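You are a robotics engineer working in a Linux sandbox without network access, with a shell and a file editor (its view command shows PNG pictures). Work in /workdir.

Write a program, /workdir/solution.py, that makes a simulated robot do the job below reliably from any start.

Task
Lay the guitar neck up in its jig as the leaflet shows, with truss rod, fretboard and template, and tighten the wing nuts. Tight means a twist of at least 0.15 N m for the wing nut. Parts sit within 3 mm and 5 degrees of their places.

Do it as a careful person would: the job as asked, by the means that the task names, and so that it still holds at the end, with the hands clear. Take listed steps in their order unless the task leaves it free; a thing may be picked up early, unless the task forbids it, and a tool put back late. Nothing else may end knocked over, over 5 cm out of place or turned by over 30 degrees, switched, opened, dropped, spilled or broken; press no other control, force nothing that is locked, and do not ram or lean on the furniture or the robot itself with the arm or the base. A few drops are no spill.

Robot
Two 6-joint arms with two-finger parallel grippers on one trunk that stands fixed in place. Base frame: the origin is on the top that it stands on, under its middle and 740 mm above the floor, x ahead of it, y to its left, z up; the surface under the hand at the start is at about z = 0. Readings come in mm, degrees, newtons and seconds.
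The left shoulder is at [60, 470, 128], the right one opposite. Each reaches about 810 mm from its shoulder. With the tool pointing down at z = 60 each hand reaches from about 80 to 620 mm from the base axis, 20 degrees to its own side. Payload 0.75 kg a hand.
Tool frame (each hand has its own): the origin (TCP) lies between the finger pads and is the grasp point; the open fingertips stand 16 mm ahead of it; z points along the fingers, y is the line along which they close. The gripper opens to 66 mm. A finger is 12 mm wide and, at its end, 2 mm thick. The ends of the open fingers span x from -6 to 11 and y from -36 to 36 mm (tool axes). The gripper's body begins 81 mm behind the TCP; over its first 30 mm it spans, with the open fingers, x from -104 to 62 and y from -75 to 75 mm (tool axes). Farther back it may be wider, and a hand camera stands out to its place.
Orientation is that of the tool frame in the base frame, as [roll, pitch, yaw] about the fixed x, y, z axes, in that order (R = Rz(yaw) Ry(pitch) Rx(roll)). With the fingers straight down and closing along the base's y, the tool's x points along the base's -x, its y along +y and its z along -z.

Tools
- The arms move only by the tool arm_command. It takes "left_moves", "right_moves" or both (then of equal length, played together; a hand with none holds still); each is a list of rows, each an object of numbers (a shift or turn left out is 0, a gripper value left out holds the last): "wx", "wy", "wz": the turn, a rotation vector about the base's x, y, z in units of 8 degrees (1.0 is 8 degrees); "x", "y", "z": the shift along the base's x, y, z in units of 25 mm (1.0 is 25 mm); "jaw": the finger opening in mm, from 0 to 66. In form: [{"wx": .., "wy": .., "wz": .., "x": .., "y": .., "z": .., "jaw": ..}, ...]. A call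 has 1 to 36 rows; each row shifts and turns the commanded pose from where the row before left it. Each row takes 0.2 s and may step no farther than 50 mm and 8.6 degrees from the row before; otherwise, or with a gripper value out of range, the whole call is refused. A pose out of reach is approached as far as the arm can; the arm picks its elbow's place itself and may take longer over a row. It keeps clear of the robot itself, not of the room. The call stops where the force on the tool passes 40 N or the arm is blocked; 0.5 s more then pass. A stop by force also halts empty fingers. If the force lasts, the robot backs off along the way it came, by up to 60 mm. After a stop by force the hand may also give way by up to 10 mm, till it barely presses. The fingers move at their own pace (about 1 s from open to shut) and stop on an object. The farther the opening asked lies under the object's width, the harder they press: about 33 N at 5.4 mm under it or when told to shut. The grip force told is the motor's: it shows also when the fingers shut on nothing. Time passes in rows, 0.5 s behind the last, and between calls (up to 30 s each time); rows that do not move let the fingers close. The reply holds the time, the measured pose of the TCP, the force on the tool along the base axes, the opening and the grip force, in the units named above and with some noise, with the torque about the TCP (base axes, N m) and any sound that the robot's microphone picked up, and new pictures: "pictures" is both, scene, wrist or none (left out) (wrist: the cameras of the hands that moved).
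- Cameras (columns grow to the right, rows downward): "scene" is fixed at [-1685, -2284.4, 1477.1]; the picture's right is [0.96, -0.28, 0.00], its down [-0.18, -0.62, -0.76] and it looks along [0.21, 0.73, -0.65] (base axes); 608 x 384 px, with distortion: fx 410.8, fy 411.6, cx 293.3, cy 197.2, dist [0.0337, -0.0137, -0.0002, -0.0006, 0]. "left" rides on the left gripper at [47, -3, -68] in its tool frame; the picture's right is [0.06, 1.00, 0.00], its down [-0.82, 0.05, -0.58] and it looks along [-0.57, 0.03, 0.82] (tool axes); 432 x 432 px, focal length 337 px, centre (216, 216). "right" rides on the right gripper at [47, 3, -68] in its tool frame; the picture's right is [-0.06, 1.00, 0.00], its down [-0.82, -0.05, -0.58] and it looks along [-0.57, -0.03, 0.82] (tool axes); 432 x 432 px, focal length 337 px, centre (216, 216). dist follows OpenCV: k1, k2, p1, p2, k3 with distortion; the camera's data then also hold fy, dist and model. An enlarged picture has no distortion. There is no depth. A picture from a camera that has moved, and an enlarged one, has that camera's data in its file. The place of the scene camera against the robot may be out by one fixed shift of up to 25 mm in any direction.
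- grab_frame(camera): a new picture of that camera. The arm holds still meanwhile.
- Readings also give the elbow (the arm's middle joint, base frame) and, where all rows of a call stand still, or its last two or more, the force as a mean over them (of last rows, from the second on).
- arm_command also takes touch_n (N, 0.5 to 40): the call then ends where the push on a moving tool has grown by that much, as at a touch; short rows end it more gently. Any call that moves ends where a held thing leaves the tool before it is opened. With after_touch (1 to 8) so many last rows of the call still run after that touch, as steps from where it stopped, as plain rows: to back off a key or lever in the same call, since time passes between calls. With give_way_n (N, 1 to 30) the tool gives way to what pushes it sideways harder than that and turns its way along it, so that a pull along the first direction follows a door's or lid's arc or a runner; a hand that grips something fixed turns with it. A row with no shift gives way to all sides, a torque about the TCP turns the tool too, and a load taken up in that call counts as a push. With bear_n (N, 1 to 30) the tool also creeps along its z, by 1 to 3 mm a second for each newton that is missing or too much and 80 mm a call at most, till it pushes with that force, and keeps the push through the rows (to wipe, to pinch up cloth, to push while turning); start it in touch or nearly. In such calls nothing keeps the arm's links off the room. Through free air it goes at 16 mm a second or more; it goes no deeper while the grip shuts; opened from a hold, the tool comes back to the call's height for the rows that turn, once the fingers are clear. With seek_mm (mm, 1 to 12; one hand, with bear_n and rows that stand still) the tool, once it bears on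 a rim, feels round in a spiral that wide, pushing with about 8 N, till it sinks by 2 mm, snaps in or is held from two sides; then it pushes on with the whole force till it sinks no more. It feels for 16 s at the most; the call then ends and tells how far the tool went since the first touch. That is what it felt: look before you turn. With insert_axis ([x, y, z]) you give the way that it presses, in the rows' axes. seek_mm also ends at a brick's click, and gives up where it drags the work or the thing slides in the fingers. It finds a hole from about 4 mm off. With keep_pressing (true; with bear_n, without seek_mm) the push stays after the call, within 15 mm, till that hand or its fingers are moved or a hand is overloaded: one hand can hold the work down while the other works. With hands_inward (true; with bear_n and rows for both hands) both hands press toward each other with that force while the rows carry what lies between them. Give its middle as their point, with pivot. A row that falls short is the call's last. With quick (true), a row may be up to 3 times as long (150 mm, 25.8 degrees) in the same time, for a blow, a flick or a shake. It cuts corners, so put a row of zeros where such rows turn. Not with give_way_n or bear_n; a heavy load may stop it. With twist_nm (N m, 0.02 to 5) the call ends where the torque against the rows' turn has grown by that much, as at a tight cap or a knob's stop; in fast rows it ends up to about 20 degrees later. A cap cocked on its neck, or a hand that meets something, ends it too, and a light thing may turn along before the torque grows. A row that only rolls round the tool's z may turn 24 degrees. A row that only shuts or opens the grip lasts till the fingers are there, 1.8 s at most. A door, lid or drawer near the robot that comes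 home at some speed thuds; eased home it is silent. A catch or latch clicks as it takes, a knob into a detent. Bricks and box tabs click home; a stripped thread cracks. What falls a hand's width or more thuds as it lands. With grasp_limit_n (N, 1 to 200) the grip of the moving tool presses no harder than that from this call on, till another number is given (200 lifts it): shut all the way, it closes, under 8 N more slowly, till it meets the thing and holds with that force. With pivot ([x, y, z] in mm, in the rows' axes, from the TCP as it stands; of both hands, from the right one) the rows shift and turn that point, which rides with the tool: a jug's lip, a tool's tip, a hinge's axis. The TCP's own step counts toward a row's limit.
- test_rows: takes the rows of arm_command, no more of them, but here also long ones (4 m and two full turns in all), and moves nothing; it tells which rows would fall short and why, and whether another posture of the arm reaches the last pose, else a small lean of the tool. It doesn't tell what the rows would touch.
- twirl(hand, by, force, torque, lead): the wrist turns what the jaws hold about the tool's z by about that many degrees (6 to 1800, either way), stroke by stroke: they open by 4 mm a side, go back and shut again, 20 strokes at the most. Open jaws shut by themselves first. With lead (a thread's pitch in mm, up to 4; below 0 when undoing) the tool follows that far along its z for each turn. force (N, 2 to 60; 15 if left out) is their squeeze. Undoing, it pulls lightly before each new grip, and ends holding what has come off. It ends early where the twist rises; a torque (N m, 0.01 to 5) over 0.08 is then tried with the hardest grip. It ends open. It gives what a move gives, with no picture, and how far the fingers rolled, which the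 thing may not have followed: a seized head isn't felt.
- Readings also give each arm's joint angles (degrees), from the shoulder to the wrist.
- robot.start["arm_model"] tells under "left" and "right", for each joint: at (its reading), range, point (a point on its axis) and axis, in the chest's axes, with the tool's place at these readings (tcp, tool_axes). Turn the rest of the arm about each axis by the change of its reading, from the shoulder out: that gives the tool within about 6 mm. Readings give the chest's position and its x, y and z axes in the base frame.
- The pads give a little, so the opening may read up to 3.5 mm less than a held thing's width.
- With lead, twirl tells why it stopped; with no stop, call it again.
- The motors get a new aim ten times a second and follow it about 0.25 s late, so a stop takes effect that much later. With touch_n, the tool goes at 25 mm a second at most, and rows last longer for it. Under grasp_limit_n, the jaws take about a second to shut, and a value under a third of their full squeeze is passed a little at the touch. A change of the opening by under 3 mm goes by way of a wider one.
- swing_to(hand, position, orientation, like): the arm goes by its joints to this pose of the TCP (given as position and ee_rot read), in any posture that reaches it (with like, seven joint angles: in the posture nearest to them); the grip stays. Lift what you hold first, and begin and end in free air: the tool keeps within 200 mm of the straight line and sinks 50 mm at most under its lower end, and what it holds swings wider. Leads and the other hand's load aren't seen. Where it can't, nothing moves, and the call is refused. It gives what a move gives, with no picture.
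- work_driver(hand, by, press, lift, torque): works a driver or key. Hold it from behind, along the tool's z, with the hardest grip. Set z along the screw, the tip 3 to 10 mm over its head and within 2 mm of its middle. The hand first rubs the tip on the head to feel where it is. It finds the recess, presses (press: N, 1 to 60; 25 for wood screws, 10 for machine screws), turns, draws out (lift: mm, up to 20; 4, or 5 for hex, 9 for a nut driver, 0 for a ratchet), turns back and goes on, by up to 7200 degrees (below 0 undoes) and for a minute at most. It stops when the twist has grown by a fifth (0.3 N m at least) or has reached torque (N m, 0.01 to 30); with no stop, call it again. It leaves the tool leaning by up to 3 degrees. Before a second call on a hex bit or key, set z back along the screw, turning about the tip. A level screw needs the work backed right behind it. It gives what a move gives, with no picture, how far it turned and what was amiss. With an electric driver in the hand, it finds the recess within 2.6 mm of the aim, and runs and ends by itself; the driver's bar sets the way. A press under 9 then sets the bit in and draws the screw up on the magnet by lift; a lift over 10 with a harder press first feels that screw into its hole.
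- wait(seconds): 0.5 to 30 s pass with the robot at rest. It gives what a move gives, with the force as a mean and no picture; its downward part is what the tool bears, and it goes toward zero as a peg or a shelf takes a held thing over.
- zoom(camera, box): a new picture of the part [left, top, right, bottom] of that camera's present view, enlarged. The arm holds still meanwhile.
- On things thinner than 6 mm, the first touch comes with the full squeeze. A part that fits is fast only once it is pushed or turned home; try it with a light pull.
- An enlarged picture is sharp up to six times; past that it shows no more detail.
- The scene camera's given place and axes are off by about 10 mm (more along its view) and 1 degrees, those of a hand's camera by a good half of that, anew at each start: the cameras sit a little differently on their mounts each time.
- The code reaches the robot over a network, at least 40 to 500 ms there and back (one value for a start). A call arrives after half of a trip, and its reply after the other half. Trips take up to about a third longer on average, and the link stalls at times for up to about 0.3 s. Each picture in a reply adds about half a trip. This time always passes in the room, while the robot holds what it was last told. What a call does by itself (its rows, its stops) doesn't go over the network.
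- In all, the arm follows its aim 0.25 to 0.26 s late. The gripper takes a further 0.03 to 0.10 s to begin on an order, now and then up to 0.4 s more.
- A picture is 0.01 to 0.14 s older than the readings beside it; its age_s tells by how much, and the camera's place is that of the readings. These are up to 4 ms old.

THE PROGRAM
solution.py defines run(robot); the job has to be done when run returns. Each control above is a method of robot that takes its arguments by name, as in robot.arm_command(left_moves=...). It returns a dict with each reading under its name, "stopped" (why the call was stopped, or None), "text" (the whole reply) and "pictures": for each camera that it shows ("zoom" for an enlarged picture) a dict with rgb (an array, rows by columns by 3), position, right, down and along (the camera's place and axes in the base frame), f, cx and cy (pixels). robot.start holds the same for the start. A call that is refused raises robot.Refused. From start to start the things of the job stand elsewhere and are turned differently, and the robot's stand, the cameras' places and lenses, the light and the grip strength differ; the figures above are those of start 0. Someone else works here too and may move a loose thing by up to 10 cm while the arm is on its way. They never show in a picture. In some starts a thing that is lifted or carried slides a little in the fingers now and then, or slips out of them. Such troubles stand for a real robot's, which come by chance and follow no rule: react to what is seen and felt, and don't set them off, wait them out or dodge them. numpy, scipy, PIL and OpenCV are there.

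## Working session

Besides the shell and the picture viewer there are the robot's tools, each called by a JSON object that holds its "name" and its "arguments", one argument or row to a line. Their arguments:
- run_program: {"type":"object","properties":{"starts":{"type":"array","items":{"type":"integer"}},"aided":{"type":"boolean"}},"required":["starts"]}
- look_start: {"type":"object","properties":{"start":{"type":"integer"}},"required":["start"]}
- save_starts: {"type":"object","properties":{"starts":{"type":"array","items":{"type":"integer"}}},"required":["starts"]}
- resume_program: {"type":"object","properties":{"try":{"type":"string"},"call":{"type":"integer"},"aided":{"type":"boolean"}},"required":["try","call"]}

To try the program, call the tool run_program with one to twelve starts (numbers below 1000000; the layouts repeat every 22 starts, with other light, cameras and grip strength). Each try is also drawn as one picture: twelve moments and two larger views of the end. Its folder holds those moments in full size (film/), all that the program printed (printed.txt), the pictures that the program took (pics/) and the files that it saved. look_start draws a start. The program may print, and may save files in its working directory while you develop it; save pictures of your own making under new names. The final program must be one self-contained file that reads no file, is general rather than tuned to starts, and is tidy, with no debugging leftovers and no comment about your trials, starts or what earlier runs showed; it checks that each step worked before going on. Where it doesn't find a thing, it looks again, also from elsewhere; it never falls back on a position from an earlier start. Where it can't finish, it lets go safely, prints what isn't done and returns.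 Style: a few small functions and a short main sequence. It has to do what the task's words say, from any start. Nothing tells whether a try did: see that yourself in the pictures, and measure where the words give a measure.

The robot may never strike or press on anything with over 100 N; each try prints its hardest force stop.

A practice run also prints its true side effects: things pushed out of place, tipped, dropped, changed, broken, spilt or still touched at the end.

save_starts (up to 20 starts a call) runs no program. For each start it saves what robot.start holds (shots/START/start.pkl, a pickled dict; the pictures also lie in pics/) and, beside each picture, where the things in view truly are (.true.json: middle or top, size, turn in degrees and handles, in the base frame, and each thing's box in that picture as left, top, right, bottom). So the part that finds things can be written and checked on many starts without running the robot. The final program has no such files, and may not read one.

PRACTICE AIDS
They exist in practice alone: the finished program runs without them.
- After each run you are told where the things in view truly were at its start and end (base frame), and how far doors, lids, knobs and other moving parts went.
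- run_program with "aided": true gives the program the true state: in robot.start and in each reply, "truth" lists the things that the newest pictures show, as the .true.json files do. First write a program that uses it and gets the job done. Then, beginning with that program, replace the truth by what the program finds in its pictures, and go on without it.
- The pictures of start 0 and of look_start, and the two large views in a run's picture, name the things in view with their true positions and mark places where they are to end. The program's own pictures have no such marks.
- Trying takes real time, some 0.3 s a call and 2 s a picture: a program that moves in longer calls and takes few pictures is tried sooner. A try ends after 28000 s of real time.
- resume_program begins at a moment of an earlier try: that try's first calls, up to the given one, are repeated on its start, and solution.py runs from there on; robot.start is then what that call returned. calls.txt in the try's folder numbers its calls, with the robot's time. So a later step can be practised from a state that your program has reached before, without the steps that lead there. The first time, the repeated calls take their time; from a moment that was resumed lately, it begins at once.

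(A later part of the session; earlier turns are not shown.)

{"name": "run_program", "arguments": {
  "starts": [3,5,7,9],
  "aided": true
}}

```text
start 3: the program ran to its end; ended at 463 s after 367 calls; force stops 0; side effects: nk template is still touched; picture: runs/015_start3/film.png
truly, at the start (base frame, mm): routed neck blank middle [174.0, -31.0, 13.0], turned -95.0 degrees; truss rod middle [474.0, 230.0, 17.0], turned -93.0 degrees; drilled fretboard middle [537.0, 226.0, 15.0], turned -93.0 degrees; peghead template middle [554.0, -281.0, 15.0], turned -76.0 degrees; clamp bar middle [510.0, -55.0, 8.0], turned -93.0 degrees; clamp bar middle [514.0, -125.0, 8.0], turned 78.0 degrees; pin block middle [320.0, -359.0, 9.0], turned -87.0 degrees; fretboard rest middle [512.0, 227.0, 6.0], turned -93.0 degrees; leaflet middle [692.0, 72.0, 133.0], turned -90.0 degrees
truly, at the end (base frame, mm): routed neck blank middle [368.0, 63.0, 31.0], turned -90.0 degrees; truss rod middle [474.0, 230.0, 17.0], turned -93.0 degrees; drilled fretboard middle [537.0, 226.0, 15.0], turned -93.0 degrees; peghead template middle [367.0, -166.0, 67.0], turned -90.0 degrees; clamp bar middle [510.0, -55.0, 8.0], turned -93.0 degrees; clamp bar middle [514.0, -125.0, 8.0], turned 78.0 degrees; pin block middle [320.0, -359.0, 9.0], turned -87.0 degrees; template rest middle [555.0, -280.0, 6.0], turned -76.0 degrees; upper cross brace middle [368.0, 605.0, 8.0], turned 0.0 degrees; lower cross brace middle [368.0, 655.0, 8.0], turned 0.0 degrees; fretboard rest middle [512.0, 227.0, 6.0], turned -93.0 degrees; leaflet middle [692.0, 72.0, 133.0], turned -90.0 degrees
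.05] w 51.8
[206 439s] TOUCH -1.2 0.9 [-1.42  1.91  9.86  0.09  0.06  0.01] give 3.2
[207 446s] NOTE arm_command stopped in row 2 (right hand): it sank and bears again, or is held from two sides; the commanded pose is now the measured one the right tool went since the first touch: [-2.8, -3.2, -10.1] / stopped in row 2 (right hand): it sank and bears again, or is held from two sides; the commanded pose is now the measured one
[208 448s] lower 3.0 tool [ 364.81 -169.21   51.68] give [ 0.1  0.1  3.   0.  -0.   0. ] F [-0.4, 0.8, 3.8] M [-0.11, 0.12, 0.0] w 51.7
[208 448s] RESULT template seek -1.2 0.9 IN [ 1.48 -0.86 -0.27  0.19  0.47  0.16] [ 1.37 -0.77 -0.27  0.19  0.47  0.16] tool [ 364.81 -169.21   51.68] give [ 0.1  0.1  3.   0.  -0.   0. ] F [-0.4, 0.8, 3.8] M [-0.11, 0.12, 0.0] w 51.7 roll -47.2
[209 450s] lift 28.0 tool [ 367.87 -167.32   83.79] give [ -3.16  -0.87 -10.67  -1.15   0.93   0.02] F [-0.5, 1.0, -3.0] M [0.1, 0.01, -0.09] w 51.7
[210 450s] look right jig:0.87 neck:1.00 template:0.67 template in hand moved [-0.65  0.06 -0.12 -0.08  0.21  0.52]
[210 450s]     TRUE template [369.0, -166.0, 70.0] yaw -90.0 tilt 1 z [66.0, 73.0] est (366.3,-166.9,66.8 yaw -90.36 tilt 0.81)
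[212 454s] settle right [-0.77  0.02 -0.24  0.02  0.05  0.07] lag [-0.33  0.04  0.46 -0.27 -0.02 -0.33]
[213 454s] look right jig:0.76 neck:1.00 template:0.33 template in hand moved [ 0.    0.   -0.01  0.    0.    0.  ]
[213 454s] relook right template:0.27 template in hand moved [0. 0. 0. 0. 0. 0.]
[213 454s]     TRUE template [367.0, -169.0, 51.0] yaw -90.0 tilt 0 z [47.0, 54.0] est (364.4,-170.4,47.8 yaw -90.15 tilt 0.27)
[214 457s] settle right [-0.35 -0.11  0.14 -0.14  0.17 -0.03] lag [-0.35 -0.03  0.59 -0.3  -0.31 -0.35]
[215 459s] lower 6.4 tool [ 365.77 -169.43   57.67] give [-0.57  1.03 -0.77 -0.04  0.4  -0.12] F [1.2, 0.4, 2.3] M [-0.1, 0.02, 0.08] w 51.3
[215 459s] TOUCH 2.2 -0.3 [ 1.01 -0.58  5.82 -0.23  0.12 -0.11] give -0.8
[216 460s] lower 3.0 tool [ 366.08 -169.12   54.57] give [-0.26  1.34 -0.88 -0.04  0.4  -0.12] F [0.9, -0.4, 2.6] M [-0.1, 0.03, 0.07] w 51.3
[216 460s] RESULT template direct 2.2 -0.3 IN [ 1.01 -0.58  5.82 -0.23  0.12 -0.11] [ 0.69 -0.27  2.73 -0.23  0.12 -0.12] tool [ 366.08 -169.12   54.57] give [-0.26  1.34 -0.88 -0.04  0.4  -0.12] F [0.9, -0.4, 2.6] M [-0.1, 0.03, 0.07] w 51.3 roll -47.8
[217 462s] lift 28.0 tool [ 366.55 -167.66   81.14] give [ -5.66  -1.25 -16.31  -1.51   1.81  -0.2 ] F [-0.6, 0.0, -3.6] M [0.06, -0.02, -0.07] w 51.3

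start 5: the program ran to its end; ended at 501 s after 431 calls; force stops 0; side effects: nk template is still touched; picture: runs/015_start5/film.png
truly, at the start (base frame, mm): routed neck blank middle [192.0, -41.0, 13.0], turned -77.0 degrees; truss rod middle [467.0, 241.0, 17.0], turned -88.0 degrees; drilled fretboard middle [530.0, 243.0, 15.0], turned -88.0 degrees; peghead template middle [550.0, -289.0, 15.0], turned -105.0 degrees; clamp bar middle [504.0, -66.0, 8.0], turned -89.0 degrees; clamp bar middle [511.0, -127.0, 8.0], turned -99.0 degrees; fretboard rest middle [505.0, 242.0, 6.0], turned -88.0 degrees; pin block middle [390.0, -351.0, 9.0], turned -84.0 degrees; template rest middle [551.0, -288.0, 6.0], turned -105.0 degrees; leaflet middle [696.0, 55.0, 133.0], turned -88.0 degrees
truly, at the end (base frame, mm): routed neck blank middle [368.0, 63.0, 31.0], turned -90.0 degrees; truss rod middle [467.0, 241.0, 17.0], turned -88.0 degrees; locating pin middle [368.0, -353.0, 22.0], turned 96.0 degrees; locating pin middle [412.0, -349.0, 22.0], turned 96.0 degrees; drilled fretboard middle [530.0, 243.0, 15.0], turned -88.0 degrees; peghead template middle [372.0, -164.0, 70.0], turned -89.0 degrees; clamp bar middle [504.0, -66.0, 8.0], turned -89.0 degrees; clamp bar middle [511.0, -127.0, 8.0], turned -99.0 degrees; pin block middle [390.0, -351.0, 9.0], turned -84.0 degrees; template rest middle [551.0, -288.0, 6.0], turned -105.0 degrees; upper cross brace middle [368.0, 605.0, 8.0], turned 0.0 degrees; lower cross brace middle [368.0, 655.0, 8.0], turned 0.0 degrees; fretboard rest middle [505.0, 242.0, 6.0], turned -88.0 degrees; leaflet middle [696.0, 55.0, 133.0], turned -88.0 degrees
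 1.61  0.18 -0.33 -0.13] F [1.8, 0.8, 4.1] M [0.04, 0.01, -0.01] w 50.2
[266 457s] TOUCH 0.5 -2.1 [-0.14 -0.95  8.13  0.32  0.33 -0.1 ] give 1.6
[268 466s] lower 3.0 tool [ 369.4  -175.01   53.2 ] give [ 1.26 -0.2  -0.2  -0.01 -0.45 -0.05] F [3.0, 0.8, 1.5] M [-0.11, -0.01, 0.09] w 49.9
[268 466s] RESULT template raster 0.5 -2.1 IN [ 1.17 -0.64  4.01  0.35 -0.05  0.04] [ 0.67 -1.01  3.39  0.41  0.17  0.07] tool [ 369.4  -175.01   53.2 ] give [ 1.26 -0.2  -0.2  -0.01 -0.45 -0.05] F [3.0, 0.8, 1.5] M [-0.11, -0.01, 0.09] w 49.9 roll -54.9
[269 468s] lift 28.0 tool [ 370.6 -175.2   79.7] give [ -4.96  -2.52 -16.14  -1.23   1.71  -0.23] F [-0.5, -0.4, -3.4] M [0.02, -0.06, 0.01] w 49.9
[270 468s] look right jig:0.84 neck:0.89 rod:1.00 template:0.75 template in hand moved [-0.58  0.    0.02  0.05 -2.    0.39]
[270 468s]     TRUE template [366.0, -167.0, 66.0] yaw -90.0 tilt 2 z [60.0, 72.0] est (366.2,-172.4,63.4 yaw -90.61 tilt 1.97)
[271 471s] settle right [-0.45  0.56 -0.3  -0.15 -0.15 -0.13] lag [-0.52  0.23  0.14 -0.04  0.09 -0.53]
[272 471s] look right jig:0.82 neck:0.95 template:0.75 template in hand moved [0.03 0.02 0.01 0.01 0.01 0.  ]
[272 471s]     TRUE template [364.0, -168.0, 52.0] yaw -90.0 tilt 0 z [49.0, 56.0] est (364.6,-173.0,49.6 yaw -90.12 tilt 0.27)
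[277 480s] settle right [ 0.05  0.03 -0.02 -0.1  -0.05 -0.04] lag [-0.46  0.26  0.2  -0.06 -0.13 -0.5 ]
[278 481s] lower 6.5 tool [ 367.94 -173.43   59.88] give [-0.3   1.3   3.44  0.16 -0.08  0.01] F [0.1, -0.3, 11.2] M [-0.12, -0.02, 0.08] w 49.9
[278 481s] TOUCH 0.5 -2.1 [-0.92 -2.57  9.92  0.03  0.24  0.1 ] give 3.4
[279 498s] NOTE arm_command stopped in row 2 (right hand): it sank and bears again, or is held from two sides; the commanded pose is now the measured one the right tool went since the first touch: [4.1, -1.6, -8.9] / stopped in row 2 (right hand): it sank and bears again, or is held from two sides; the commanded pose is now the measured one
[280 499s] lower 3.0 tool [ 372.25 -174.47   50.93] give [ 0.3   0.3   3.    0.11 -0.09 -0.  ] F [-0.1, -1.0, 0.6] M [-0.06, 0.06, 0.03] w 50.0
[280 499s] RESULT template seek 0.5 -2.1 IN [ 0.55  1.45  0.97 -0.15 -0.25 -0.03] [ 0.18  1.73  0.97 -0.07 -0.14 -0.02] tool [ 372.25 -174.47   50.93] give [ 0.3   0.3   3.    0.11 -0.09 -0.  ] F [-0.1, -1.0, 0.6] M [-0.06, 0.06, 0.03] w 50.0 roll -54.0
[281 501s] lift 28.0 tool [ 375.75 -172.67   82.99] give [ -2.71  -0.75 -10.68  -0.89   0.91  -0.04] F [-0.7, 0.0, -3.9] M [0.08, -0.02, -0.09] w 50.0

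start 7: the program ran to its end; ended at 281 s after 298 calls; force stops 0; side effects: nk template is still touched; picture: runs/015_start7/film.png
truly, at the start (base frame, mm): routed neck blank middle [215.0, 145.0, 13.0], turned -93.0 degrees; truss rod middle [468.0, 236.0, 17.0], turned -88.0 degrees; drilled fretboard middle [531.0, 238.0, 15.0], turned -88.0 degrees; peghead template middle [560.0, -280.0, 15.0], turned -69.0 degrees; clamp bar middle [517.0, -70.0, 8.0], turned -87.0 degrees; clamp bar middle [510.0, -116.0, 8.0], turned -89.0 degrees; fretboard rest middle [506.0, 237.0, 6.0], turned -88.0 degrees; pin block middle [233.0, -302.0, 9.0], turned -115.0 degrees; leaflet middle [691.0, 51.0, 133.0], turned -91.0 degrees; upper cross brace middle [368.0, 605.0, 8.0], turned 0.0 degrees; lower cross brace middle [368.0, 655.0, 8.0], turned 0.0 degrees
truly, at the end (base frame, mm): routed neck blank middle [368.0, 62.0, 31.0], turned -90.0 degrees; truss rod middle [468.0, 236.0, 17.0], turned -88.0 degrees; drilled fretboard middle [531.0, 238.0, 15.0], turned -88.0 degrees; peghead template middle [371.0, -167.0, 74.0], turned -89.0 degrees; clamp bar middle [517.0, -70.0, 8.0], turned -87.0 degrees; clamp bar middle [510.0, -116.0, 8.0], turned -89.0 degrees; pin block middle [233.0, -302.0, 9.0], turned -115.0 degrees; template rest middle [561.0, -279.0, 6.0], turned -69.0 degrees; upper cross brace middle [368.0, 605.0, 8.0], turned 0.0 degrees; lower cross brace middle [368.0, 655.0, 8.0], turned 0.0 degrees; fretboard rest middle [506.0, 237.0, 6.0], turned -88.0 degrees; leaflet middle [691.0, 51.0, 133.0], turned -91.0 degrees
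5] F [-0.3, -0.9, 5.2] M [-0.06, -0.12, 0.03] w 51.7
[136 257s] RESULT template raster 0.7 2.1 IN [ 0.47  1.77  3.29  0.   -0.23  0.1 ] [ 0.36  1.68  3.29  0.   -0.23  0.1 ] tool [ 376.53 -165.43   51.46] give [-1.1   0.21  0.42 -0.25 -0.01  0.25] F [-0.3, -0.9, 5.2] M [-0.06, -0.12, 0.03] w 51.7 roll -49.8
[137 258s] lift 28.0 tool [ 376.76 -164.49   79.19] give [ -6.05  -1.68 -15.14  -1.33   1.7    0.15] F [0.1, 0.2, -3.7] M [0.01, -0.05, -0.03] w 51.7
[138 258s] look right jig:1.00 neck:1.00 rod:1.00 template:0.60 template in hand moved [-0.13  0.   -0.07  0.04  0.04  0.  ] nut 0 in hand moved [-0.  0.  0. -0.  0. -0.]
[138 258s]     TRUE template [368.0, -166.0, 68.0] yaw -89.0 tilt 1 z [64.0, 72.0] est (374.9,-165.2,65.2 yaw -89.70 tilt 0.40)
[139 261s] settle right [-0.31  0.09  0.29  0.13 -0.12 -0.27] lag [-0.39  0.51 -0.23 -0.34  0.46 -0.41]
[140 261s] look right jig:1.00 neck:1.00 template:0.35 template in hand moved [ 0.    0.   -0.01  0.   -0.    0.  ] nut 0 in hand moved [-0.  0.  0. -0.  0. -0.]
[140 261s] relook right template:0.56 template in hand moved [ 0.01  0.01 -0.04 -0.05  0.03  0.01] nut 0 in hand moved [-0.  0.  0. -0. -0. -0.]
[140 261s]     TRUE template [370.0, -167.0, 51.0] yaw -89.0 tilt 0 z [48.0, 55.0] est (376.6,-166.9,48.2 yaw -89.61 tilt 0.31)
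[144 269s] settle right [-0.18 -0.11  0.03 -0.01 -0.03  0.11] lag [-0.37  0.27  0.11 -0.24  0.17 -0.25]
[145 270s] lower 6.5 tool [ 378.7  -165.48   58.25] give [ 0.09  0.66  3.56  0.12 -0.07 -0.05] F [1.0, 0.1, 12.7] M [-0.08, 0.12, 0.04] w 51.7
[145 270s] TOUCH 0.7 2.1 [ 0.01  2.38 10.09  0.07  0.1  -0.15] give 3.6
[146 278s] NOTE arm_command stopped in row 2 (right hand): it sank and bears again, or is held from two sides; the commanded pose is now the measured one the right tool went since the first touch: [-3.4, -3.2, -6.8] / stopped in row 2 (right hand): it sank and bears again, or is held from two sides; the commanded pose is now the measured one
[147 279s] lower 3.0 tool [ 375.54 -168.07   51.42] give [ 0.    0.2   3.1   0.2   0.03 -0.1 ] F [-0.6, 0.8, 4.2] M [-0.16, 0.13, -0.03] w 51.7
[147 279s] RESULT template seek 0.7 2.1 IN [ 2.63 -0.64  3.09  0.88  0.82 -0.04] [ 2.36 -0.59  3.24  0.87  1.01 -0.15] tool [ 375.54 -168.07   51.42] give [ 0.    0.2   3.1   0.2   0.03 -0.1 ] F [-0.6, 0.8, 4.2] M [-0.16, 0.13, -0.03] w 51.7 roll -50.2
[148 281s] lift 28.0 tool [ 378.52 -166.36   84.73] give [-3.41 -0.9  -9.54 -0.92  1.07  0.41] F [-0.2, 0.1, -3.6] M [0.08, -0.03, 0.0] w 51.7

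start 9: the program ran to its end; ended at 490 s after 374 calls; force stops 0; side effects: nk template is still touched; nk nut0 is still touched; picture: runs/015_start9/film.png
truly, at the start (base frame, mm): routed neck blank middle [151.0, -5.0, 13.0], turned 96.0 degrees; truss rod middle [474.0, 150.0, 17.0], turned -93.0 degrees; drilled fretboard middle [536.0, 146.0, 15.0], turned -93.0 degrees; peghead template middle [555.0, -386.0, 15.0], turned -115.0 degrees; clamp bar middle [507.0, -117.0, 8.0], turned -92.0 degrees; clamp bar middle [507.0, -194.0, 8.0], turned -84.0 degrees; wing nut middle [357.0, 337.0, 9.0], turned 167.0 degrees; wing nut middle [481.0, 437.0, 9.0], turned -60.0 degrees; wing nut middle [301.0, 410.0, 9.0], turned -162.0 degrees; wing nut middle [341.0, 455.0, 9.0], turned 33.0 degrees; fretboard rest middle [512.0, 147.0, 6.0], turned -93.0 degrees; leaflet middle [692.0, -30.0, 133.0], turned -90.0 degrees; pin block middle [340.0, -484.0, 9.0], turned -63.0 degrees
truly, at the end (base frame, mm): routed neck blank middle [368.0, -37.0, 31.0], turned -90.0 degrees; truss rod middle [474.0, 150.0, 17.0], turned -93.0 degrees; locating pin middle [321.0, -494.0, 22.0], turned 117.0 degrees; locating pin middle [360.0, -474.0, 22.0], turned 117.0 degrees; drilled fretboard middle [536.0, 146.0, 15.0], turned -93.0 degrees; peghead template middle [365.0, -266.0, 66.0], turned -91.0 degrees; clamp bar middle [507.0, -117.0, 8.0], turned -92.0 degrees; wing nut middle [268.0, 399.0, 193.0], turned -180.0 degrees; wing nut middle [481.0, 437.0, 9.0], turned -60.0 degrees; wing nut middle [301.0, 410.0, 9.0], turned -162.0 degrees; wing nut middle [341.0, 455.0, 9.0], turned 33.0 degrees; pin block middle [340.0, -484.0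, 9.0], turned -63.0 degrees; template rest middle [556.0, -385.0, 6.0], turned -115.0 degrees; upper cross brace middle [368.0, 505.0, 8.0], turned 0.0 degrees; lower cross brace middle [368.0, 555.0, 8.0], turned 0.0 degrees; straight brace middle [518.0, 520.0, 8.0], turned -90.0 degrees
3  0.34  0.07 -0.16 -0.02 -0.48]
[209 444s] lower 7.7 tool [ 369.75 -271.17   61.  ] give [ 0.02  1.09  3.    0.06 -0.09 -0.07] F [0.5, -1.1, 11.6] M [0.05, 0.16, 0.06] w 50.0
[209 444s] TOUCH -2.2 0.3 [-3.37  0.57  9.11  0.1  -0.06 -0.04] give 3.0
[211 453s] lower 3.0 tool [ 371.24 -270.64   60.74] give [ 1.52  1.7   5.81  0.14 -0.78 -0.  ] F [0.7, 0.7, 13.2] M [-0.02, 0.04, 0.01] w 49.8
[211 453s] RESULT template raster -2.2 0.3 out [-3.83  2.25  8.95  0.7  -0.01  0.01] [-3.93  2.28  8.84  0.79 -0.01  0.02] tool [ 371.24 -270.64   60.74] give [ 1.52  1.7   5.81  0.14 -0.78 -0.  ] F [0.7, 0.7, 13.2] M [-0.02, 0.04, 0.01] w 49.8 roll 123.0
[212 455s] lift 28.0 tool [ 371.55 -270.82   88.85] give [ -6.01  -2.23 -13.3   -1.11   1.67  -0.48] F [0.4, -0.2, -3.7] M [-0.01, -0.1, -0.02] w 49.8
[213 455s] look right jig:1.00 neck:1.00 template:0.60 block:0.80 pin 0:1.00 pin 1:1.00 template in hand moved [ 0.63  0.01 -0.41  0.05  0.2   0.06] nut 2 in hand moved [-0. -0.  0.  0. -0. -0.]
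[213 455s]     TRUE template [369.0, -263.0, 75.0] yaw -90.0 tilt 2 z [70.0, 80.0] est (369.9,-263.3,71.9 yaw -90.61 tilt 0.65)
[214 458s] settle right [ 1.37 -0.36 -0.01 -0.27 -0.    0.16] lag [-0.38  0.1   0.39  0.09 -0.24 -0.37]
[215 458s] look right jig:1.00 neck:0.96 template:0.60 block:0.76 pin 0:0.59 pin 1:1.00 template in hand moved [-0.04 -0.02 -0.05 -0.07  0.04  0.04] nut 2 in hand moved [ 0. -0. -0. -0.  0. -0.]
[215 458s]     TRUE template [365.0, -264.0, 53.0] yaw -90.0 tilt 2 z [48.0, 57.0] est (366.1,-265.2,49.2 yaw -90.62 tilt 0.25)
[220 467s] settle right [-1.21  0.43  0.1   0.25 -0.18 -0.01] lag [-0.46  0.24  0.38 -0.16 -0.35 -0.5 ]
[221 469s] lower 6.4 tool [ 370.55 -272.89   60.51] give [ 0.34  0.4   2.42  0.18  0.02 -0.09] F [0.7, -0.9, 7.6] M [0.01, 0.08, 0.12] w 50.0
[221 469s] TOUCH -2.2 0.3 [-2.36  1.22  9.01 -0.11  0.05 -0.1 ] give 2.4
[222 487s] NOTE arm_command None the right tool went since the first touch: [-2.0, -3.2, -8.7]
[223 488s] lower 3.0 tool [ 368.61 -275.97   51.72] give [ 0.   0.   2.9 -0.  -0.  -0. ] F [0.5, -2.5, 14.3] M [-0.11, 0.52, 0.25] w 49.5
[223 488s] RESULT template seek -2.2 0.3 IN [ 0.85 -0.3   0.23  0.31 -0.58 -2.1 ] [ 0.85 -0.3   0.13  0.31 -0.58 -2.1 ] tool [ 368.61 -275.97   51.72] give [ 0.   0.   2.9 -0.  -0.  -0. ] F [0.5, -2.5, 14.3] M [-0.11, 0.52, 0.25] w 49.5 roll 125.0
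[224 490s] lift 28.0 tool [ 367.4  -274.99   79.  ] give [ -7.84  -1.32 -13.99  -0.52   1.92  -0.68] F [0.5, -0.9, -4.0] M [0.01, -0.07, -0.05] w 49.8
```

```bash
cd /workdir; for s in 3 5 7 9; do echo == $s; grep -h "TOUCH\|RESULT\|Error\|Trouble\|NOTE\|LOST\|TAKE\|INSERT\|SEATED\|RECOV" runs/015_start$s/printed.txt | grep -v "test_rows" | sed 's/ tool \[.*//; s/the commanded pose is now the measured one//g; s/arm_command stopped in row//' | cut -c1-190; done
```

```text
== 3
[36 130s] TAKE nut 2 True
[47 148s] TOUCH 0 0 [ 0.16 -0.58  3.68 -0.15 -0.01  0.33] give 0.6
[48 150s] RESULT nut 2 direct 0 0 IN [ 0.16 -0.58  3.68 -0.15 -0.01  0.33] [ 0.36 -0.25  3.48 -0.05 -0.01  0.34]
[56 164s] TOUCH 0 0 [ 0.59 -0.21  3.7   0.12 -0.04  0.16] give 0.6
[57 165s] RESULT nut 2 direct 0 0 out [ 0.59 -0.21  3.7   0.12 -0.04  0.16] [ 0.67 -0.04  3.6   0.33 -0.24  0.17]
[68 184s] TOUCH 0.9 0.8 [ 1.58  0.61  2.53 -0.13 -0.16 -0.05] give -0.4
[69 186s] RESULT nut 2 direct 0.9 0.8 IN [ 1.58  0.61  2.53 -0.13 -0.16 -0.05] [ 1.48  0.19 -0.56 -0.23 -0.17 -0.03]
[80 204s] TOUCH -1.5 0.7 [-0.86  1.03  2.71  0.1  -0.03 -0.05] give -0.5
[81 205s] RESULT nut 2 direct -1.5 0.7 IN [-0.86  1.03  2.71  0.1  -0.03 -0.05] [-0.92  0.84  0.11  0.12 -0.13 -0.05]
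[92 222s] TOUCH 1.6 1.6 [ 2.82  1.25  3.63 -0.01 -0.07 -0.16] give 0.3
[93 224s] RESULT nut 2 direct 1.6 1.6 IN [ 2.82  1.25  3.63 -0.01 -0.07 -0.16] [ 3.17  1.22  0.54 -0.09 -0.18 -0.14]
[104 242s] TOUCH 0.5 3.5 [ 1.48  3.86  3.05 -0.15 -0.04 -0.  ] give -0.1
[105 243s] RESULT nut 2 direct 0.5 3.5 IN [ 1.48  3.86  3.05 -0.15 -0.04 -0.  ] [ 1.61  3.68 -0.24 -0.13 -0.14  0.01]
[125 280s] TAKE neck True
[141 309s] INSERT neck True [ 0.91  0.2   0.4  -0.02 -0.18  0.04]
[146 317s] SEATED neck True [ 0.7   0.14  0.08 -0.01  0.    0.05]
[158 338s] TAKE template True
[170 358s] TOUCH 0 0 [-0.52 -0.01  8.82  0.2  -0.27  0.12] give 2.4
[172 368s] RESULT template rosette 0 0 IN [ 0.61 -2.5   3.59 -0.39 -0.3  -0.39] [ 0.08 -1.62  2.98 -0.2  -0.19 -0.4 ]
[182 386s] TOUCH -1.2 0.9 [-0.97 -0.18  9.45 -0.1  -0.    0.16] give 3.3
[184 395s] RESULT template rosette -1.2 0.9 IN [ 0.27 -1.37  2.89 -0.39 -0.33 -0.46] [-0.02 -1.2   1.9  -0.48 -0.43 -0.47]
[194 412s] TOUCH -1.2 0.9 [-2.02  0.68  9.89 -0.09  0.06 -0.13] give 3.3
[196 422s] RESULT template raster -1.2 0.9 IN [-0.69 -0.05  2.71 -0.15 -0.45 -0.15] [-0.43 -0.82  2.62 -0.36 -0.46 -0.36]
[206 439s] TOUCH -1.2 0.9 [-1.42  1.91  9.86  0.09  0.06  0.01] give 3.2
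[207 446s] NOTE  2 (right hand): it sank and bears again, or is held from two sides;  the right tool went since the first touch: [-2.8, -3.2, -10.1] / stopped in row 2 (right hand): it sank 
[208 448s] RESULT template seek -1.2 0.9 IN [ 1.48 -0.86 -0.27  0.19  0.47  0.16] [ 1.37 -0.77 -0.27  0.19  0.47  0.16]
[215 459s] TOUCH 2.2 -0.3 [ 1.01 -0.58  5.82 -0.23  0.12 -0.11] give -0.8
[216 460s] RESULT template direct 2.2 -0.3 IN [ 1.01 -0.58  5.82 -0.23  0.12 -0.11] [ 0.69 -0.27  2.73 -0.23  0.12 -0.12]
== 5
[31 79s] TAKE nut 0 True
[42 95s] TOUCH 0 0 [ 0.08 -0.41  2.72  0.11 -0.26  0.07] give -0.8
[43 96s] RESULT nut 0 direct 0 0 IN [ 0.08 -0.41  2.72  0.11 -0.26  0.07] [ 0.06 -0.09  1.32  0.11 -0.26  0.09]
[54 112s] TOUCH 0 0 [ 0.62  0.61  3.54  0.22 -0.11 -0.09] give 0.5
[55 113s] RESULT nut 0 direct 0 0 IN [ 0.62  0.61  3.54  0.22 -0.11 -0.09] [ 0.69  0.23  1.74  0.22 -0.1  -0.06]
[66 128s] TOUCH 0.4 -1.1 [ 0.73 -0.45  3.11  0.06  0.08  0.26] give 0.5
[67 129s] RESULT nut 0 direct 0.4 -1.1 IN [ 0.73 -0.45  3.11  0.06  0.08  0.26] [0.81 0.17 1.92 0.06 0.08 0.27]
[78 144s] TOUCH 1.7 -0.2 [ 3.16 -0.32  7.17 -0.04 -0.21  0.14] give 4.0
[80 153s] RESULT nut 0 rosette 1.7 -0.2 out [ 3.69 -0.24  7.    0.05 -0.4   0.36] [ 3.87  0.09  6.7   0.15 -0.39  0.38]
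[87 162s] TOUCH 1.7 -0.2 [ 2.61 -0.01  7.61  0.25 -0.32  0.41] give 4.6
[89 171s] RESULT nut 0 raster 1.7 -0.2 out [ 5.08  1.56  6.75  0.65 -0.61  0.3 ] [ 5.71  1.97  6.12  0.75 -0.9   0.44]
[100 186s] TOUCH 1.7 -0.2 [ 2.15  0.2   2.96  0.2  -0.29  0.35] give 0.6
[101 187s] RESULT nut 0 direct 1.7 -0.2 IN [ 2.15  0.2   2.96  0.2  -0.29  0.35] [ 2.14  0.2   2.86  0.2  -0.29  0.35]
[110 199s] TOUCH 1.8 -1.2 [ 2.71 -1.48  7.59  0.29 -0.28  0.48] give 4.6
[112 208s] RESULT nut 0 rosette 1.8 -1.2 IN [ 1.77 -0.04  2.51 -0.   -0.24  0.78] [ 1.78  0.01  2.43  0.09 -0.35  0.8 ]
[123 224s] TOUCH 1.8 -1.2 [1.72 0.27 4.15 0.06 0.22 0.56] give 1.4
[124 225s] RESULT nut 0 direct 1.8 -1.2 out [1.72 0.27 4.15 0.06 0.22 0.56] [1.83 0.21 4.06 0.15 0.11 0.58]
[131 233s] TOUCH -3.1 1.6 [-2.48  2.    7.85  0.56 -0.37  0.44] give 4.8
[146 246s] RESULT nut 0 steps -3.1 1.6 out [-1.58  2.6   7.63  0.43 -0.58  0.65] [-1.58  2.7   7.53  0.43 -0.58  0.65]
[168 282s] TAKE neck True
[181 302s] INSERT neck True [-0.04 -0.27 -0.04  0.1  -0.13  0.07]
[186 309s] SEATED neck True [ 0.2  -0.14  0.06 -0.   -0.03 -0.02]
[198 326s] TAKE template True
[207 338s] TOUCH 0 0 [ 0.03 -0.88  9.26  0.12  0.15 -0.11] give 2.8
[209 348s] RESULT template rosette 0 0 IN [ 0.7  -2.1   2.96 -0.35 -0.24 -0.34] [ 0.46 -2.02  1.78 -0.17 -0.1  -0.3 ]
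[219 362s] TOUCH -1.5 -0.0 [-2.2   0.13 10.15 -0.12  0.23 -0.2 ] give 4.1
[221 371s] RESULT template rosette -1.5 -0.0 out [-3.29  0.13  9.86  0.16  0.48 -0.17] [-3.52  0.21  9.76  0.32  0.71 -0.14]
[231 386s] TOUCH -1.5 -0.0 [-1.72  0.48 10.49  0.07  0.38 -0.07] give 3.8
[233 395s] RESULT template raster -1.5 -0.0 out [-3.46  1.63 10.12  0.68  0.38  0.02] [-3.49  1.52 10.12  0.69  0.39 -0.08]
[241 406s] TOUCH -1.5 -0.0 [-1.94 -0.85  9.96 -0.18  0.19  0.01] give 2.5
[242 417s] NOTE  2 (right hand): it sank and bears again, or is held from two sides;  the right tool went since the first touch: [0.3, -5.8, -9.0] / stopped in row 2 (right hand): it sank an
[243 419s] RESULT template seek -1.5 -0.0 IN [ 3.51 -0.44  1.02 -0.05  0.92  0.75] [ 3.29 -0.35  1.03 -0.05  0.93  0.75]
[254 434s] TOUCH 0.5 -2.1 [ 0.84 -1.88 10.17  0.18  0.02  0.17] give 3.2
[256 443s] RESULT template rosette 0.5 -2.1 IN [ 1.11 -1.56  4.96  0.07  0.06 -0.24] [ 1.03 -1.29  4.26  0.15  0.18 -0.22]
[266 457s] TOUCH 0.5 -2.1 [-0.14 -0.95  8.13  0.32  0.33 -0.1 ] give 1.6
[268 466s] RESULT template raster 0.5 -2.1 IN [ 1.17 -0.64  4.01  0.35 -0.05  0.04] [ 0.67 -1.01  3.39  0.41  0.17  0.07]
[278 481s] TOUCH 0.5 -2.1 [-0.92 -2.57  9.92  0.03  0.24  0.1 ] give 3.4
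[279 498s] NOTE  2 (right hand): it sank and bears again, or is held from two sides;  the right tool went since the first touch: [4.1, -1.6, -8.9] / stopped in row 2 (right hand): it sank an
[280 499s] RESULT template seek 0.5 -2.1 IN [ 0.55  1.45  0.97 -0.15 -0.25 -0.03] [ 0.18  1.73  0.97 -0.07 -0.14 -0.02]
== 7
[33 84s] TAKE nut 0 True
[46 103s] TOUCH 0 0 [ 0.83 -0.64  2.68 -0.14  0.04 -0.19] give -0.6
[47 104s] RESULT nut 0 direct 0 0 IN [ 0.83 -0.64  2.68 -0.14  0.04 -0.19] [ 1.23 -0.19  0.49 -0.04 -0.06 -0.18]
[48 106s] NOTE  6 (left hand): the held thing left the tool;  stopped in row 6 (left hand): the held thing left the tool; 
[48 106s] LOST
[48 106s] LOST
[48 106s] LOST
[60 127s] TAKE neck True
[77 153s] INSERT neck True [ 0.33  0.01 -0.55  0.04 -0.31 -0.02]
[82 160s] SEATED neck True [-0.17 -0.09  0.02  0.09  0.02  0.13]
[93 176s] TAKE template True
[103 190s] TOUCH 0 0 [-0.28  0.52  9.12  0.06 -0.17 -0.37] give 2.9
[105 199s] RESULT template rosette 0 0 IN [ 0.85 -2.19  3.67 -0.52 -0.35 -0.56] [ 0.45 -1.84  3.68 -0.42 -0.24 -0.56]
[113 210s] TOUCH 1.3 0.8 [ 1.16  0.19  7.1  -0.11  0.07 -0.14] give 0.3
[114 212s] RESULT template direct 1.3 0.8 IN [ 1.16  0.19  7.1  -0.11  0.07 -0.14] [ 1.27 -0.18  4.39 -0.1   0.06 -0.18]
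[122 223s] TOUCH 0.7 2.1 [ 0.46  3.04 10.15  0.26 -0.21 -0.34] give 3.9
[124 232s] RESULT template rosette 0.7 2.1 IN [ 0.16 -0.45  3.95 -0.42 -0.29 -0.35] [ 0.16 -0.35  3.75 -0.42 -0.29 -0.35]
[134 248s] TOUCH 0.7 2.1 [ 0.42  2.8   9.86  0.14  0.2  -0.23] give 3.9
[136 257s] RESULT template raster 0.7 2.1 IN [ 0.47  1.77  3.29  0.   -0.23  0.1 ] [ 0.36  1.68  3.29  0.   -0.23  0.1 ]
[145 270s] TOUCH 0.7 2.1 [ 0.01  2.38 10.09  0.07  0.1  -0.15] give 3.6
[146 278s] NOTE  2 (right hand): it sank and bears again, or is held from two sides;  the right tool went since the first touch: [-3.4, -3.2, -6.8] / stopped in row 2 (right hand): it sank a
[147 279s] RESULT template seek 0.7 2.1 IN [ 2.63 -0.64  3.09  0.88  0.82 -0.04] [ 2.36 -0.59  3.24  0.87  1.01 -0.15]
== 9
[34 116s] TAKE nut 2 True
[47 137s] TOUCH 0 0 [ 0.24 -0.24  2.71 -0.01 -0.06  0.07] give -0.2
[48 139s] RESULT nut 2 direct 0 0 IN [ 0.24 -0.24  2.71 -0.01 -0.06  0.07] [ 0.53  0.25  0.3  -0.01 -0.06  0.07]
[55 148s] TOUCH 0 0 [ 0.68 -0.79  3.71 -0.32 -0.05  0.04] give 0.7
[56 150s] RESULT nut 2 direct 0 0 IN [ 0.68 -0.79  3.71 -0.32 -0.05  0.04] [ 0.4  -0.15  0.61 -0.2  -0.12  0.14]
[66 165s] TOUCH 0.6 1.0 [ 0.5   0.72  3.98 -0.11  0.03 -0.11] give 1.1
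[67 166s] RESULT nut 2 direct 0.6 1.0 IN [ 0.5   0.72  3.98 -0.11  0.03 -0.11] [ 0.36  0.11  0.19 -0.14  0.12 -0.11]
[78 183s] TOUCH 1.5 0.8 [ 1.06  0.96  4.22 -0.07  0.08  0.07] give 1.4
[79 184s] RESULT nut 2 direct 1.5 0.8 IN [ 1.06  0.96  4.22 -0.07  0.08  0.07] [ 0.67  0.16 -0.68 -0.36  0.3  -0.02]
[86 194s] TOUCH -1.3 -1.8 [-1.28 -1.76  5.24  0.03 -0.02  0.3 ] give 2.2
[88 203s] RESULT nut 2 rosette -1.3 -1.8 out [-1.24 -2.09  5.14 -0.04 -0.14  0.31] [-1.05 -2.    5.14 -0.04 -0.14  0.31]
[95 213s] TOUCH -1.3 -1.8 [-0.92 -1.43  4.87  0.24 -0.12  0.01] give 1.9
[97 222s] RESULT nut 2 raster -1.3 -1.8 IN [ 0.56 -0.33  1.15  0.53 -0.34  0.1 ] [ 0.79  0.27 -0.26  0.56 -0.44  0.2 ]
[98 224s] LOST
[98 224s] LOST
[111 248s] TAKE neck True
[127 282s] INSERT neck True [-0.34 -0.67 -0.5   0.24 -0.04 -0.09]
[132 291s] SEATED neck True [-0.66 -0.18 -0.02 -0.02  0.   -0.16]
[144 311s] TAKE template True
[155 329s] TOUCH 0 0 [-0.19 -0.39  6.23  0.19  0.24  0.18] give 0.6
[156 331s] RESULT template direct 0 0 IN [-0.19 -0.39  6.23  0.19  0.24  0.18] [-0.37 -0.4   2.92  0.09  0.22  0.07]
[166 347s] TOUCH -0.3 -1.5 [-0.13 -0.54  9.11  0.17 -0.12  0.06] give 3.1
[168 357s] RESULT template rosette -0.3 -1.5 IN [ 1.38 -0.76  4.14 -0.24  0.03 -0.66] [ 1.13 -0.68  3.31 -0.23 -0.07 -0.56]
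[178 373s] TOUCH -0.3 -1.5 [-1.18 -1.37  9.38  0.08  0.15 -0.09] give 3.1
[180 382s] RESULT template raster -0.3 -1.5 out [-3.11 -0.5   8.81  0.78  0.21  0.42] [-3.11 -0.58  8.6   0.78  0.21  0.22]
[187 393s] TOUCH -0.3 -1.5 [-1.04 -1.41  9.11  0.06  0.08  0.04] give 2.7
[188 404s] NOTE  2 (right hand): it sank and bears again, or is held from two sides;  the right tool went since the first touch: [0.7, -5.0, -4.8] / stopped in row 2 (right hand): it sank an
[189 405s] RESULT template seek -0.3 -1.5 IN [ 4.01 -0.62  4.35  0.24  0.6   0.42] [3.29 0.25 4.15 0.42 0.72 0.42]
[200 423s] TOUCH -2.2 0.3 [-2.06  0.75  9.19  0.01 -0.07 -0.2 ] give 2.8
[202 432s] RESULT template rosette -2.2 0.3 out [-2.65  0.98  9.01  0.27  0.25 -0.48] [-2.74  1.21  8.9   0.37  0.25 -0.47]
[209 444s] TOUCH -2.2 0.3 [-3.37  0.57  9.11  0.1  -0.06 -0.04] give 3.0
[211 453s] RESULT template raster -2.2 0.3 out [-3.83  2.25  8.95  0.7  -0.01  0.01] [-3.93  2.28  8.84  0.79 -0.01  0.02]
[221 469s] TOUCH -2.2 0.3 [-2.36  1.22  9.01 -0.11  0.05 -0.1 ] give 2.4
[222 487s] NOTE arm_command None the right tool went since the first touch: [-2.0, -3.2, -8.7]
[223 488s] RESULT template seek -2.2 0.3 IN [ 0.85 -0.3   0.23  0.31 -0.58 -2.1 ] [ 0.85 -0.3   0.13  0.31 -0.58 -2.1 ]
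```

```bash
cd /workdir; for s in 3 7; do grep -v "^\[" runs/015_start$s/printed.txt | cut -c1-1200 | head -20; done; grep -h "  step" runs/015_start*/printed.txt | cut -c1-140
```

```text
{'stopped': None, 'text': 'right hand would fall short: row 2, 3, 4, 5, 6, 7, 8, 9, 10, 11, 12, 13, 14, 15, 16, 17, 18, 19, 20, 21, 22, 23, 24, 25, 26, 27, 28, 29, 30, 31, 32, 33 (row 2: joint 6 at its end (1 is at the shoulder); short by 220.0 mm and 63.0 degrees; no clear posture reaches the last pose from here)', 'right hand would fall short': 'row 2, 3, 4, 5, 6, 7, 8, 9, 10, 11, 12, 13, 14, 15, 16, 17, 18, 19, 20, 21, 22, 23, 24, 25, 26, 27, 28, 29, 30, 31, 32, 33 (row 2: joint 6 at its end (1 is at the shoulder); short by 220.0 mm and 63.0 degrees; no clear posture reaches the last pose from here)', 'truth': [{'name': 'routed neck blank', 'centre': [174.0, -31.0, 13.0], 'size': [655.0, 84.0, 26.0], 'yaw': -95.0, 'tilt': 0, 'foot_top_z': [0.0, 26.0]}, {'name': 'truss rod', 'centre': [474.0, 230.0, 17.0], 'size': [428.0, 9.0, 9.0], 'yaw': -93.0, 'tilt': 0, 'foot_top_z': [12.0, 21.0]}, {'name': 'drilled fretboard', 'centre': [537.0, 226.0, 15.0], 'size': [465.0, 54.0, 6.0], 'yaw': -93.0, 'tilt': 0, 'foot_top_z': [12.0, 18.0]}, {'name': 'peghead template', 'centre': [554.0, -281.0, 15.0], 'size': [172.0, 70.0, 6.0], 'yaw': -76.0, 'tilt': 0, 'foot_top_z': [12.0, 18.0]}, {'name': 'c
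{'stopped': None, 'text': 'every row is in reach', 'every row is in reach': '', 'truth': [{'name': 'routed neck blank', 'centre': [215.0, 145.0, 13.0], 'size': [655.0, 84.0, 26.0], 'yaw': -93.0, 'tilt': 0, 'foot_top_z': [0.0, 26.0]}, {'name': 'truss rod', 'centre': [468.0, 236.0, 17.0], 'size': [428.0, 9.0, 9.0], 'yaw': -88.0, 'tilt': 0, 'foot_top_z': [12.0, 21.0]}, {'name': 'drilled fretboard', 'centre': [531.0, 238.0, 15.0], 'size': [465.0, 54.0, 6.0], 'yaw': -88.0, 'tilt': 0, 'foot_top_z': [12.0, 18.0]}, {'name': 'peghead template', 'centre': [560.0, -280.0, 15.0], 'size': [172.0, 70.0, 6.0], 'yaw': -69.0, 'tilt': 0, 'foot_top_z': [12.0, 18.0]}, {'name': 'clamp bar', 'centre': [517.0, -70.0, 8.0], 'size': [24.0, 116.0, 16.0], 'yaw': -87.0, 'tilt': 0, 'foot_top_z': [0.0, 16.0]}, {'name': 'clamp bar', 'centre': [510.0, -116.0, 8.0], 'size': [24.0, 116.0, 16.0], 'yaw': -89.0, 'tilt': 0, 'foot_top_z': [0.0, 16.0]}, {'name': 'upper cross brace', 'centre': [368.0, 605.0, 8.0], 'size': [194.0, 8.0, 16.0], 'yaw': 0.0, 'tilt': 0, 'foot_top_z': [0.0, 16.0]}, {'name': 'fretboard rest', 'centre': [506.0, 237.0, 6.0], 'size': [312.0, 120.0, 12.0], 'yaw': -88.0, 'tilt': 0, 'foot_top_z': [0.0,
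[132 234s]   step [-2.15  2.27  7.87  0.43 -0.76  0.84] give 4.5 [1.0, 1.5, 9.2]
[133 235s]   step [-2.08  2.14  7.84  0.44 -0.66  0.74] give 4.8 [-2.3, 1.6, 9.4]
[134 236s]   step [-2.14  2.27  7.7   0.66 -0.18  0.36] give 5.1 [-3.0, 1.1, 9.6]
[135 237s]   step [-2.17  2.29  7.76  0.56 -0.38  0.45] give 4.8 [-2.5, 1.5, 8.6]
[136 238s]   step [-2.07  2.16  7.74  0.24 -0.56  0.7 ] give 4.4 [-1.2, 3.2, 6.9]
[137 238s]   step [-1.97  2.05  7.74  0.24 -0.56  0.7 ] give 4.7 [-0.6, 1.4, 10.1]
[138 239s]   step [-1.98  2.33  7.55  0.46 -0.28  0.33] give 4.9 [-2.5, -0.2, 12.3]
[139 240s]   step [-1.69  2.65  7.64  0.56 -0.29  0.25] give 4.7 [2.6, 0.1, 9.9]
[140 241s]   step [-1.68  2.47  7.74  0.34 -0.57  0.62] give 4.4 [1.5, -0.5, 4.6]
[141 241s]   step [-1.63  2.26  7.67  0.24 -0.67  0.61] give 4.6 [-1.7, 1.0, 8.8]
[142 242s]   step [-1.62  2.57  7.5   0.45 -0.48  0.44] give 4.7 [-1.5, -0.4, 14.3]
[143 243s]   step [-1.5   2.92  7.62  0.53 -0.59  0.56] give 4.6 [-1.9, 2.1, 9.1]
[144 244s]   step [-1.5   2.83  7.62  0.52 -0.58  0.76] give 4.5 [4.7, -1.0, 7.0]
[145 244s]   step [-1.58  2.6   7.63  0.43 -0.58  0.65] give 4.6 [-1.3, 1.2, 8.9]
```

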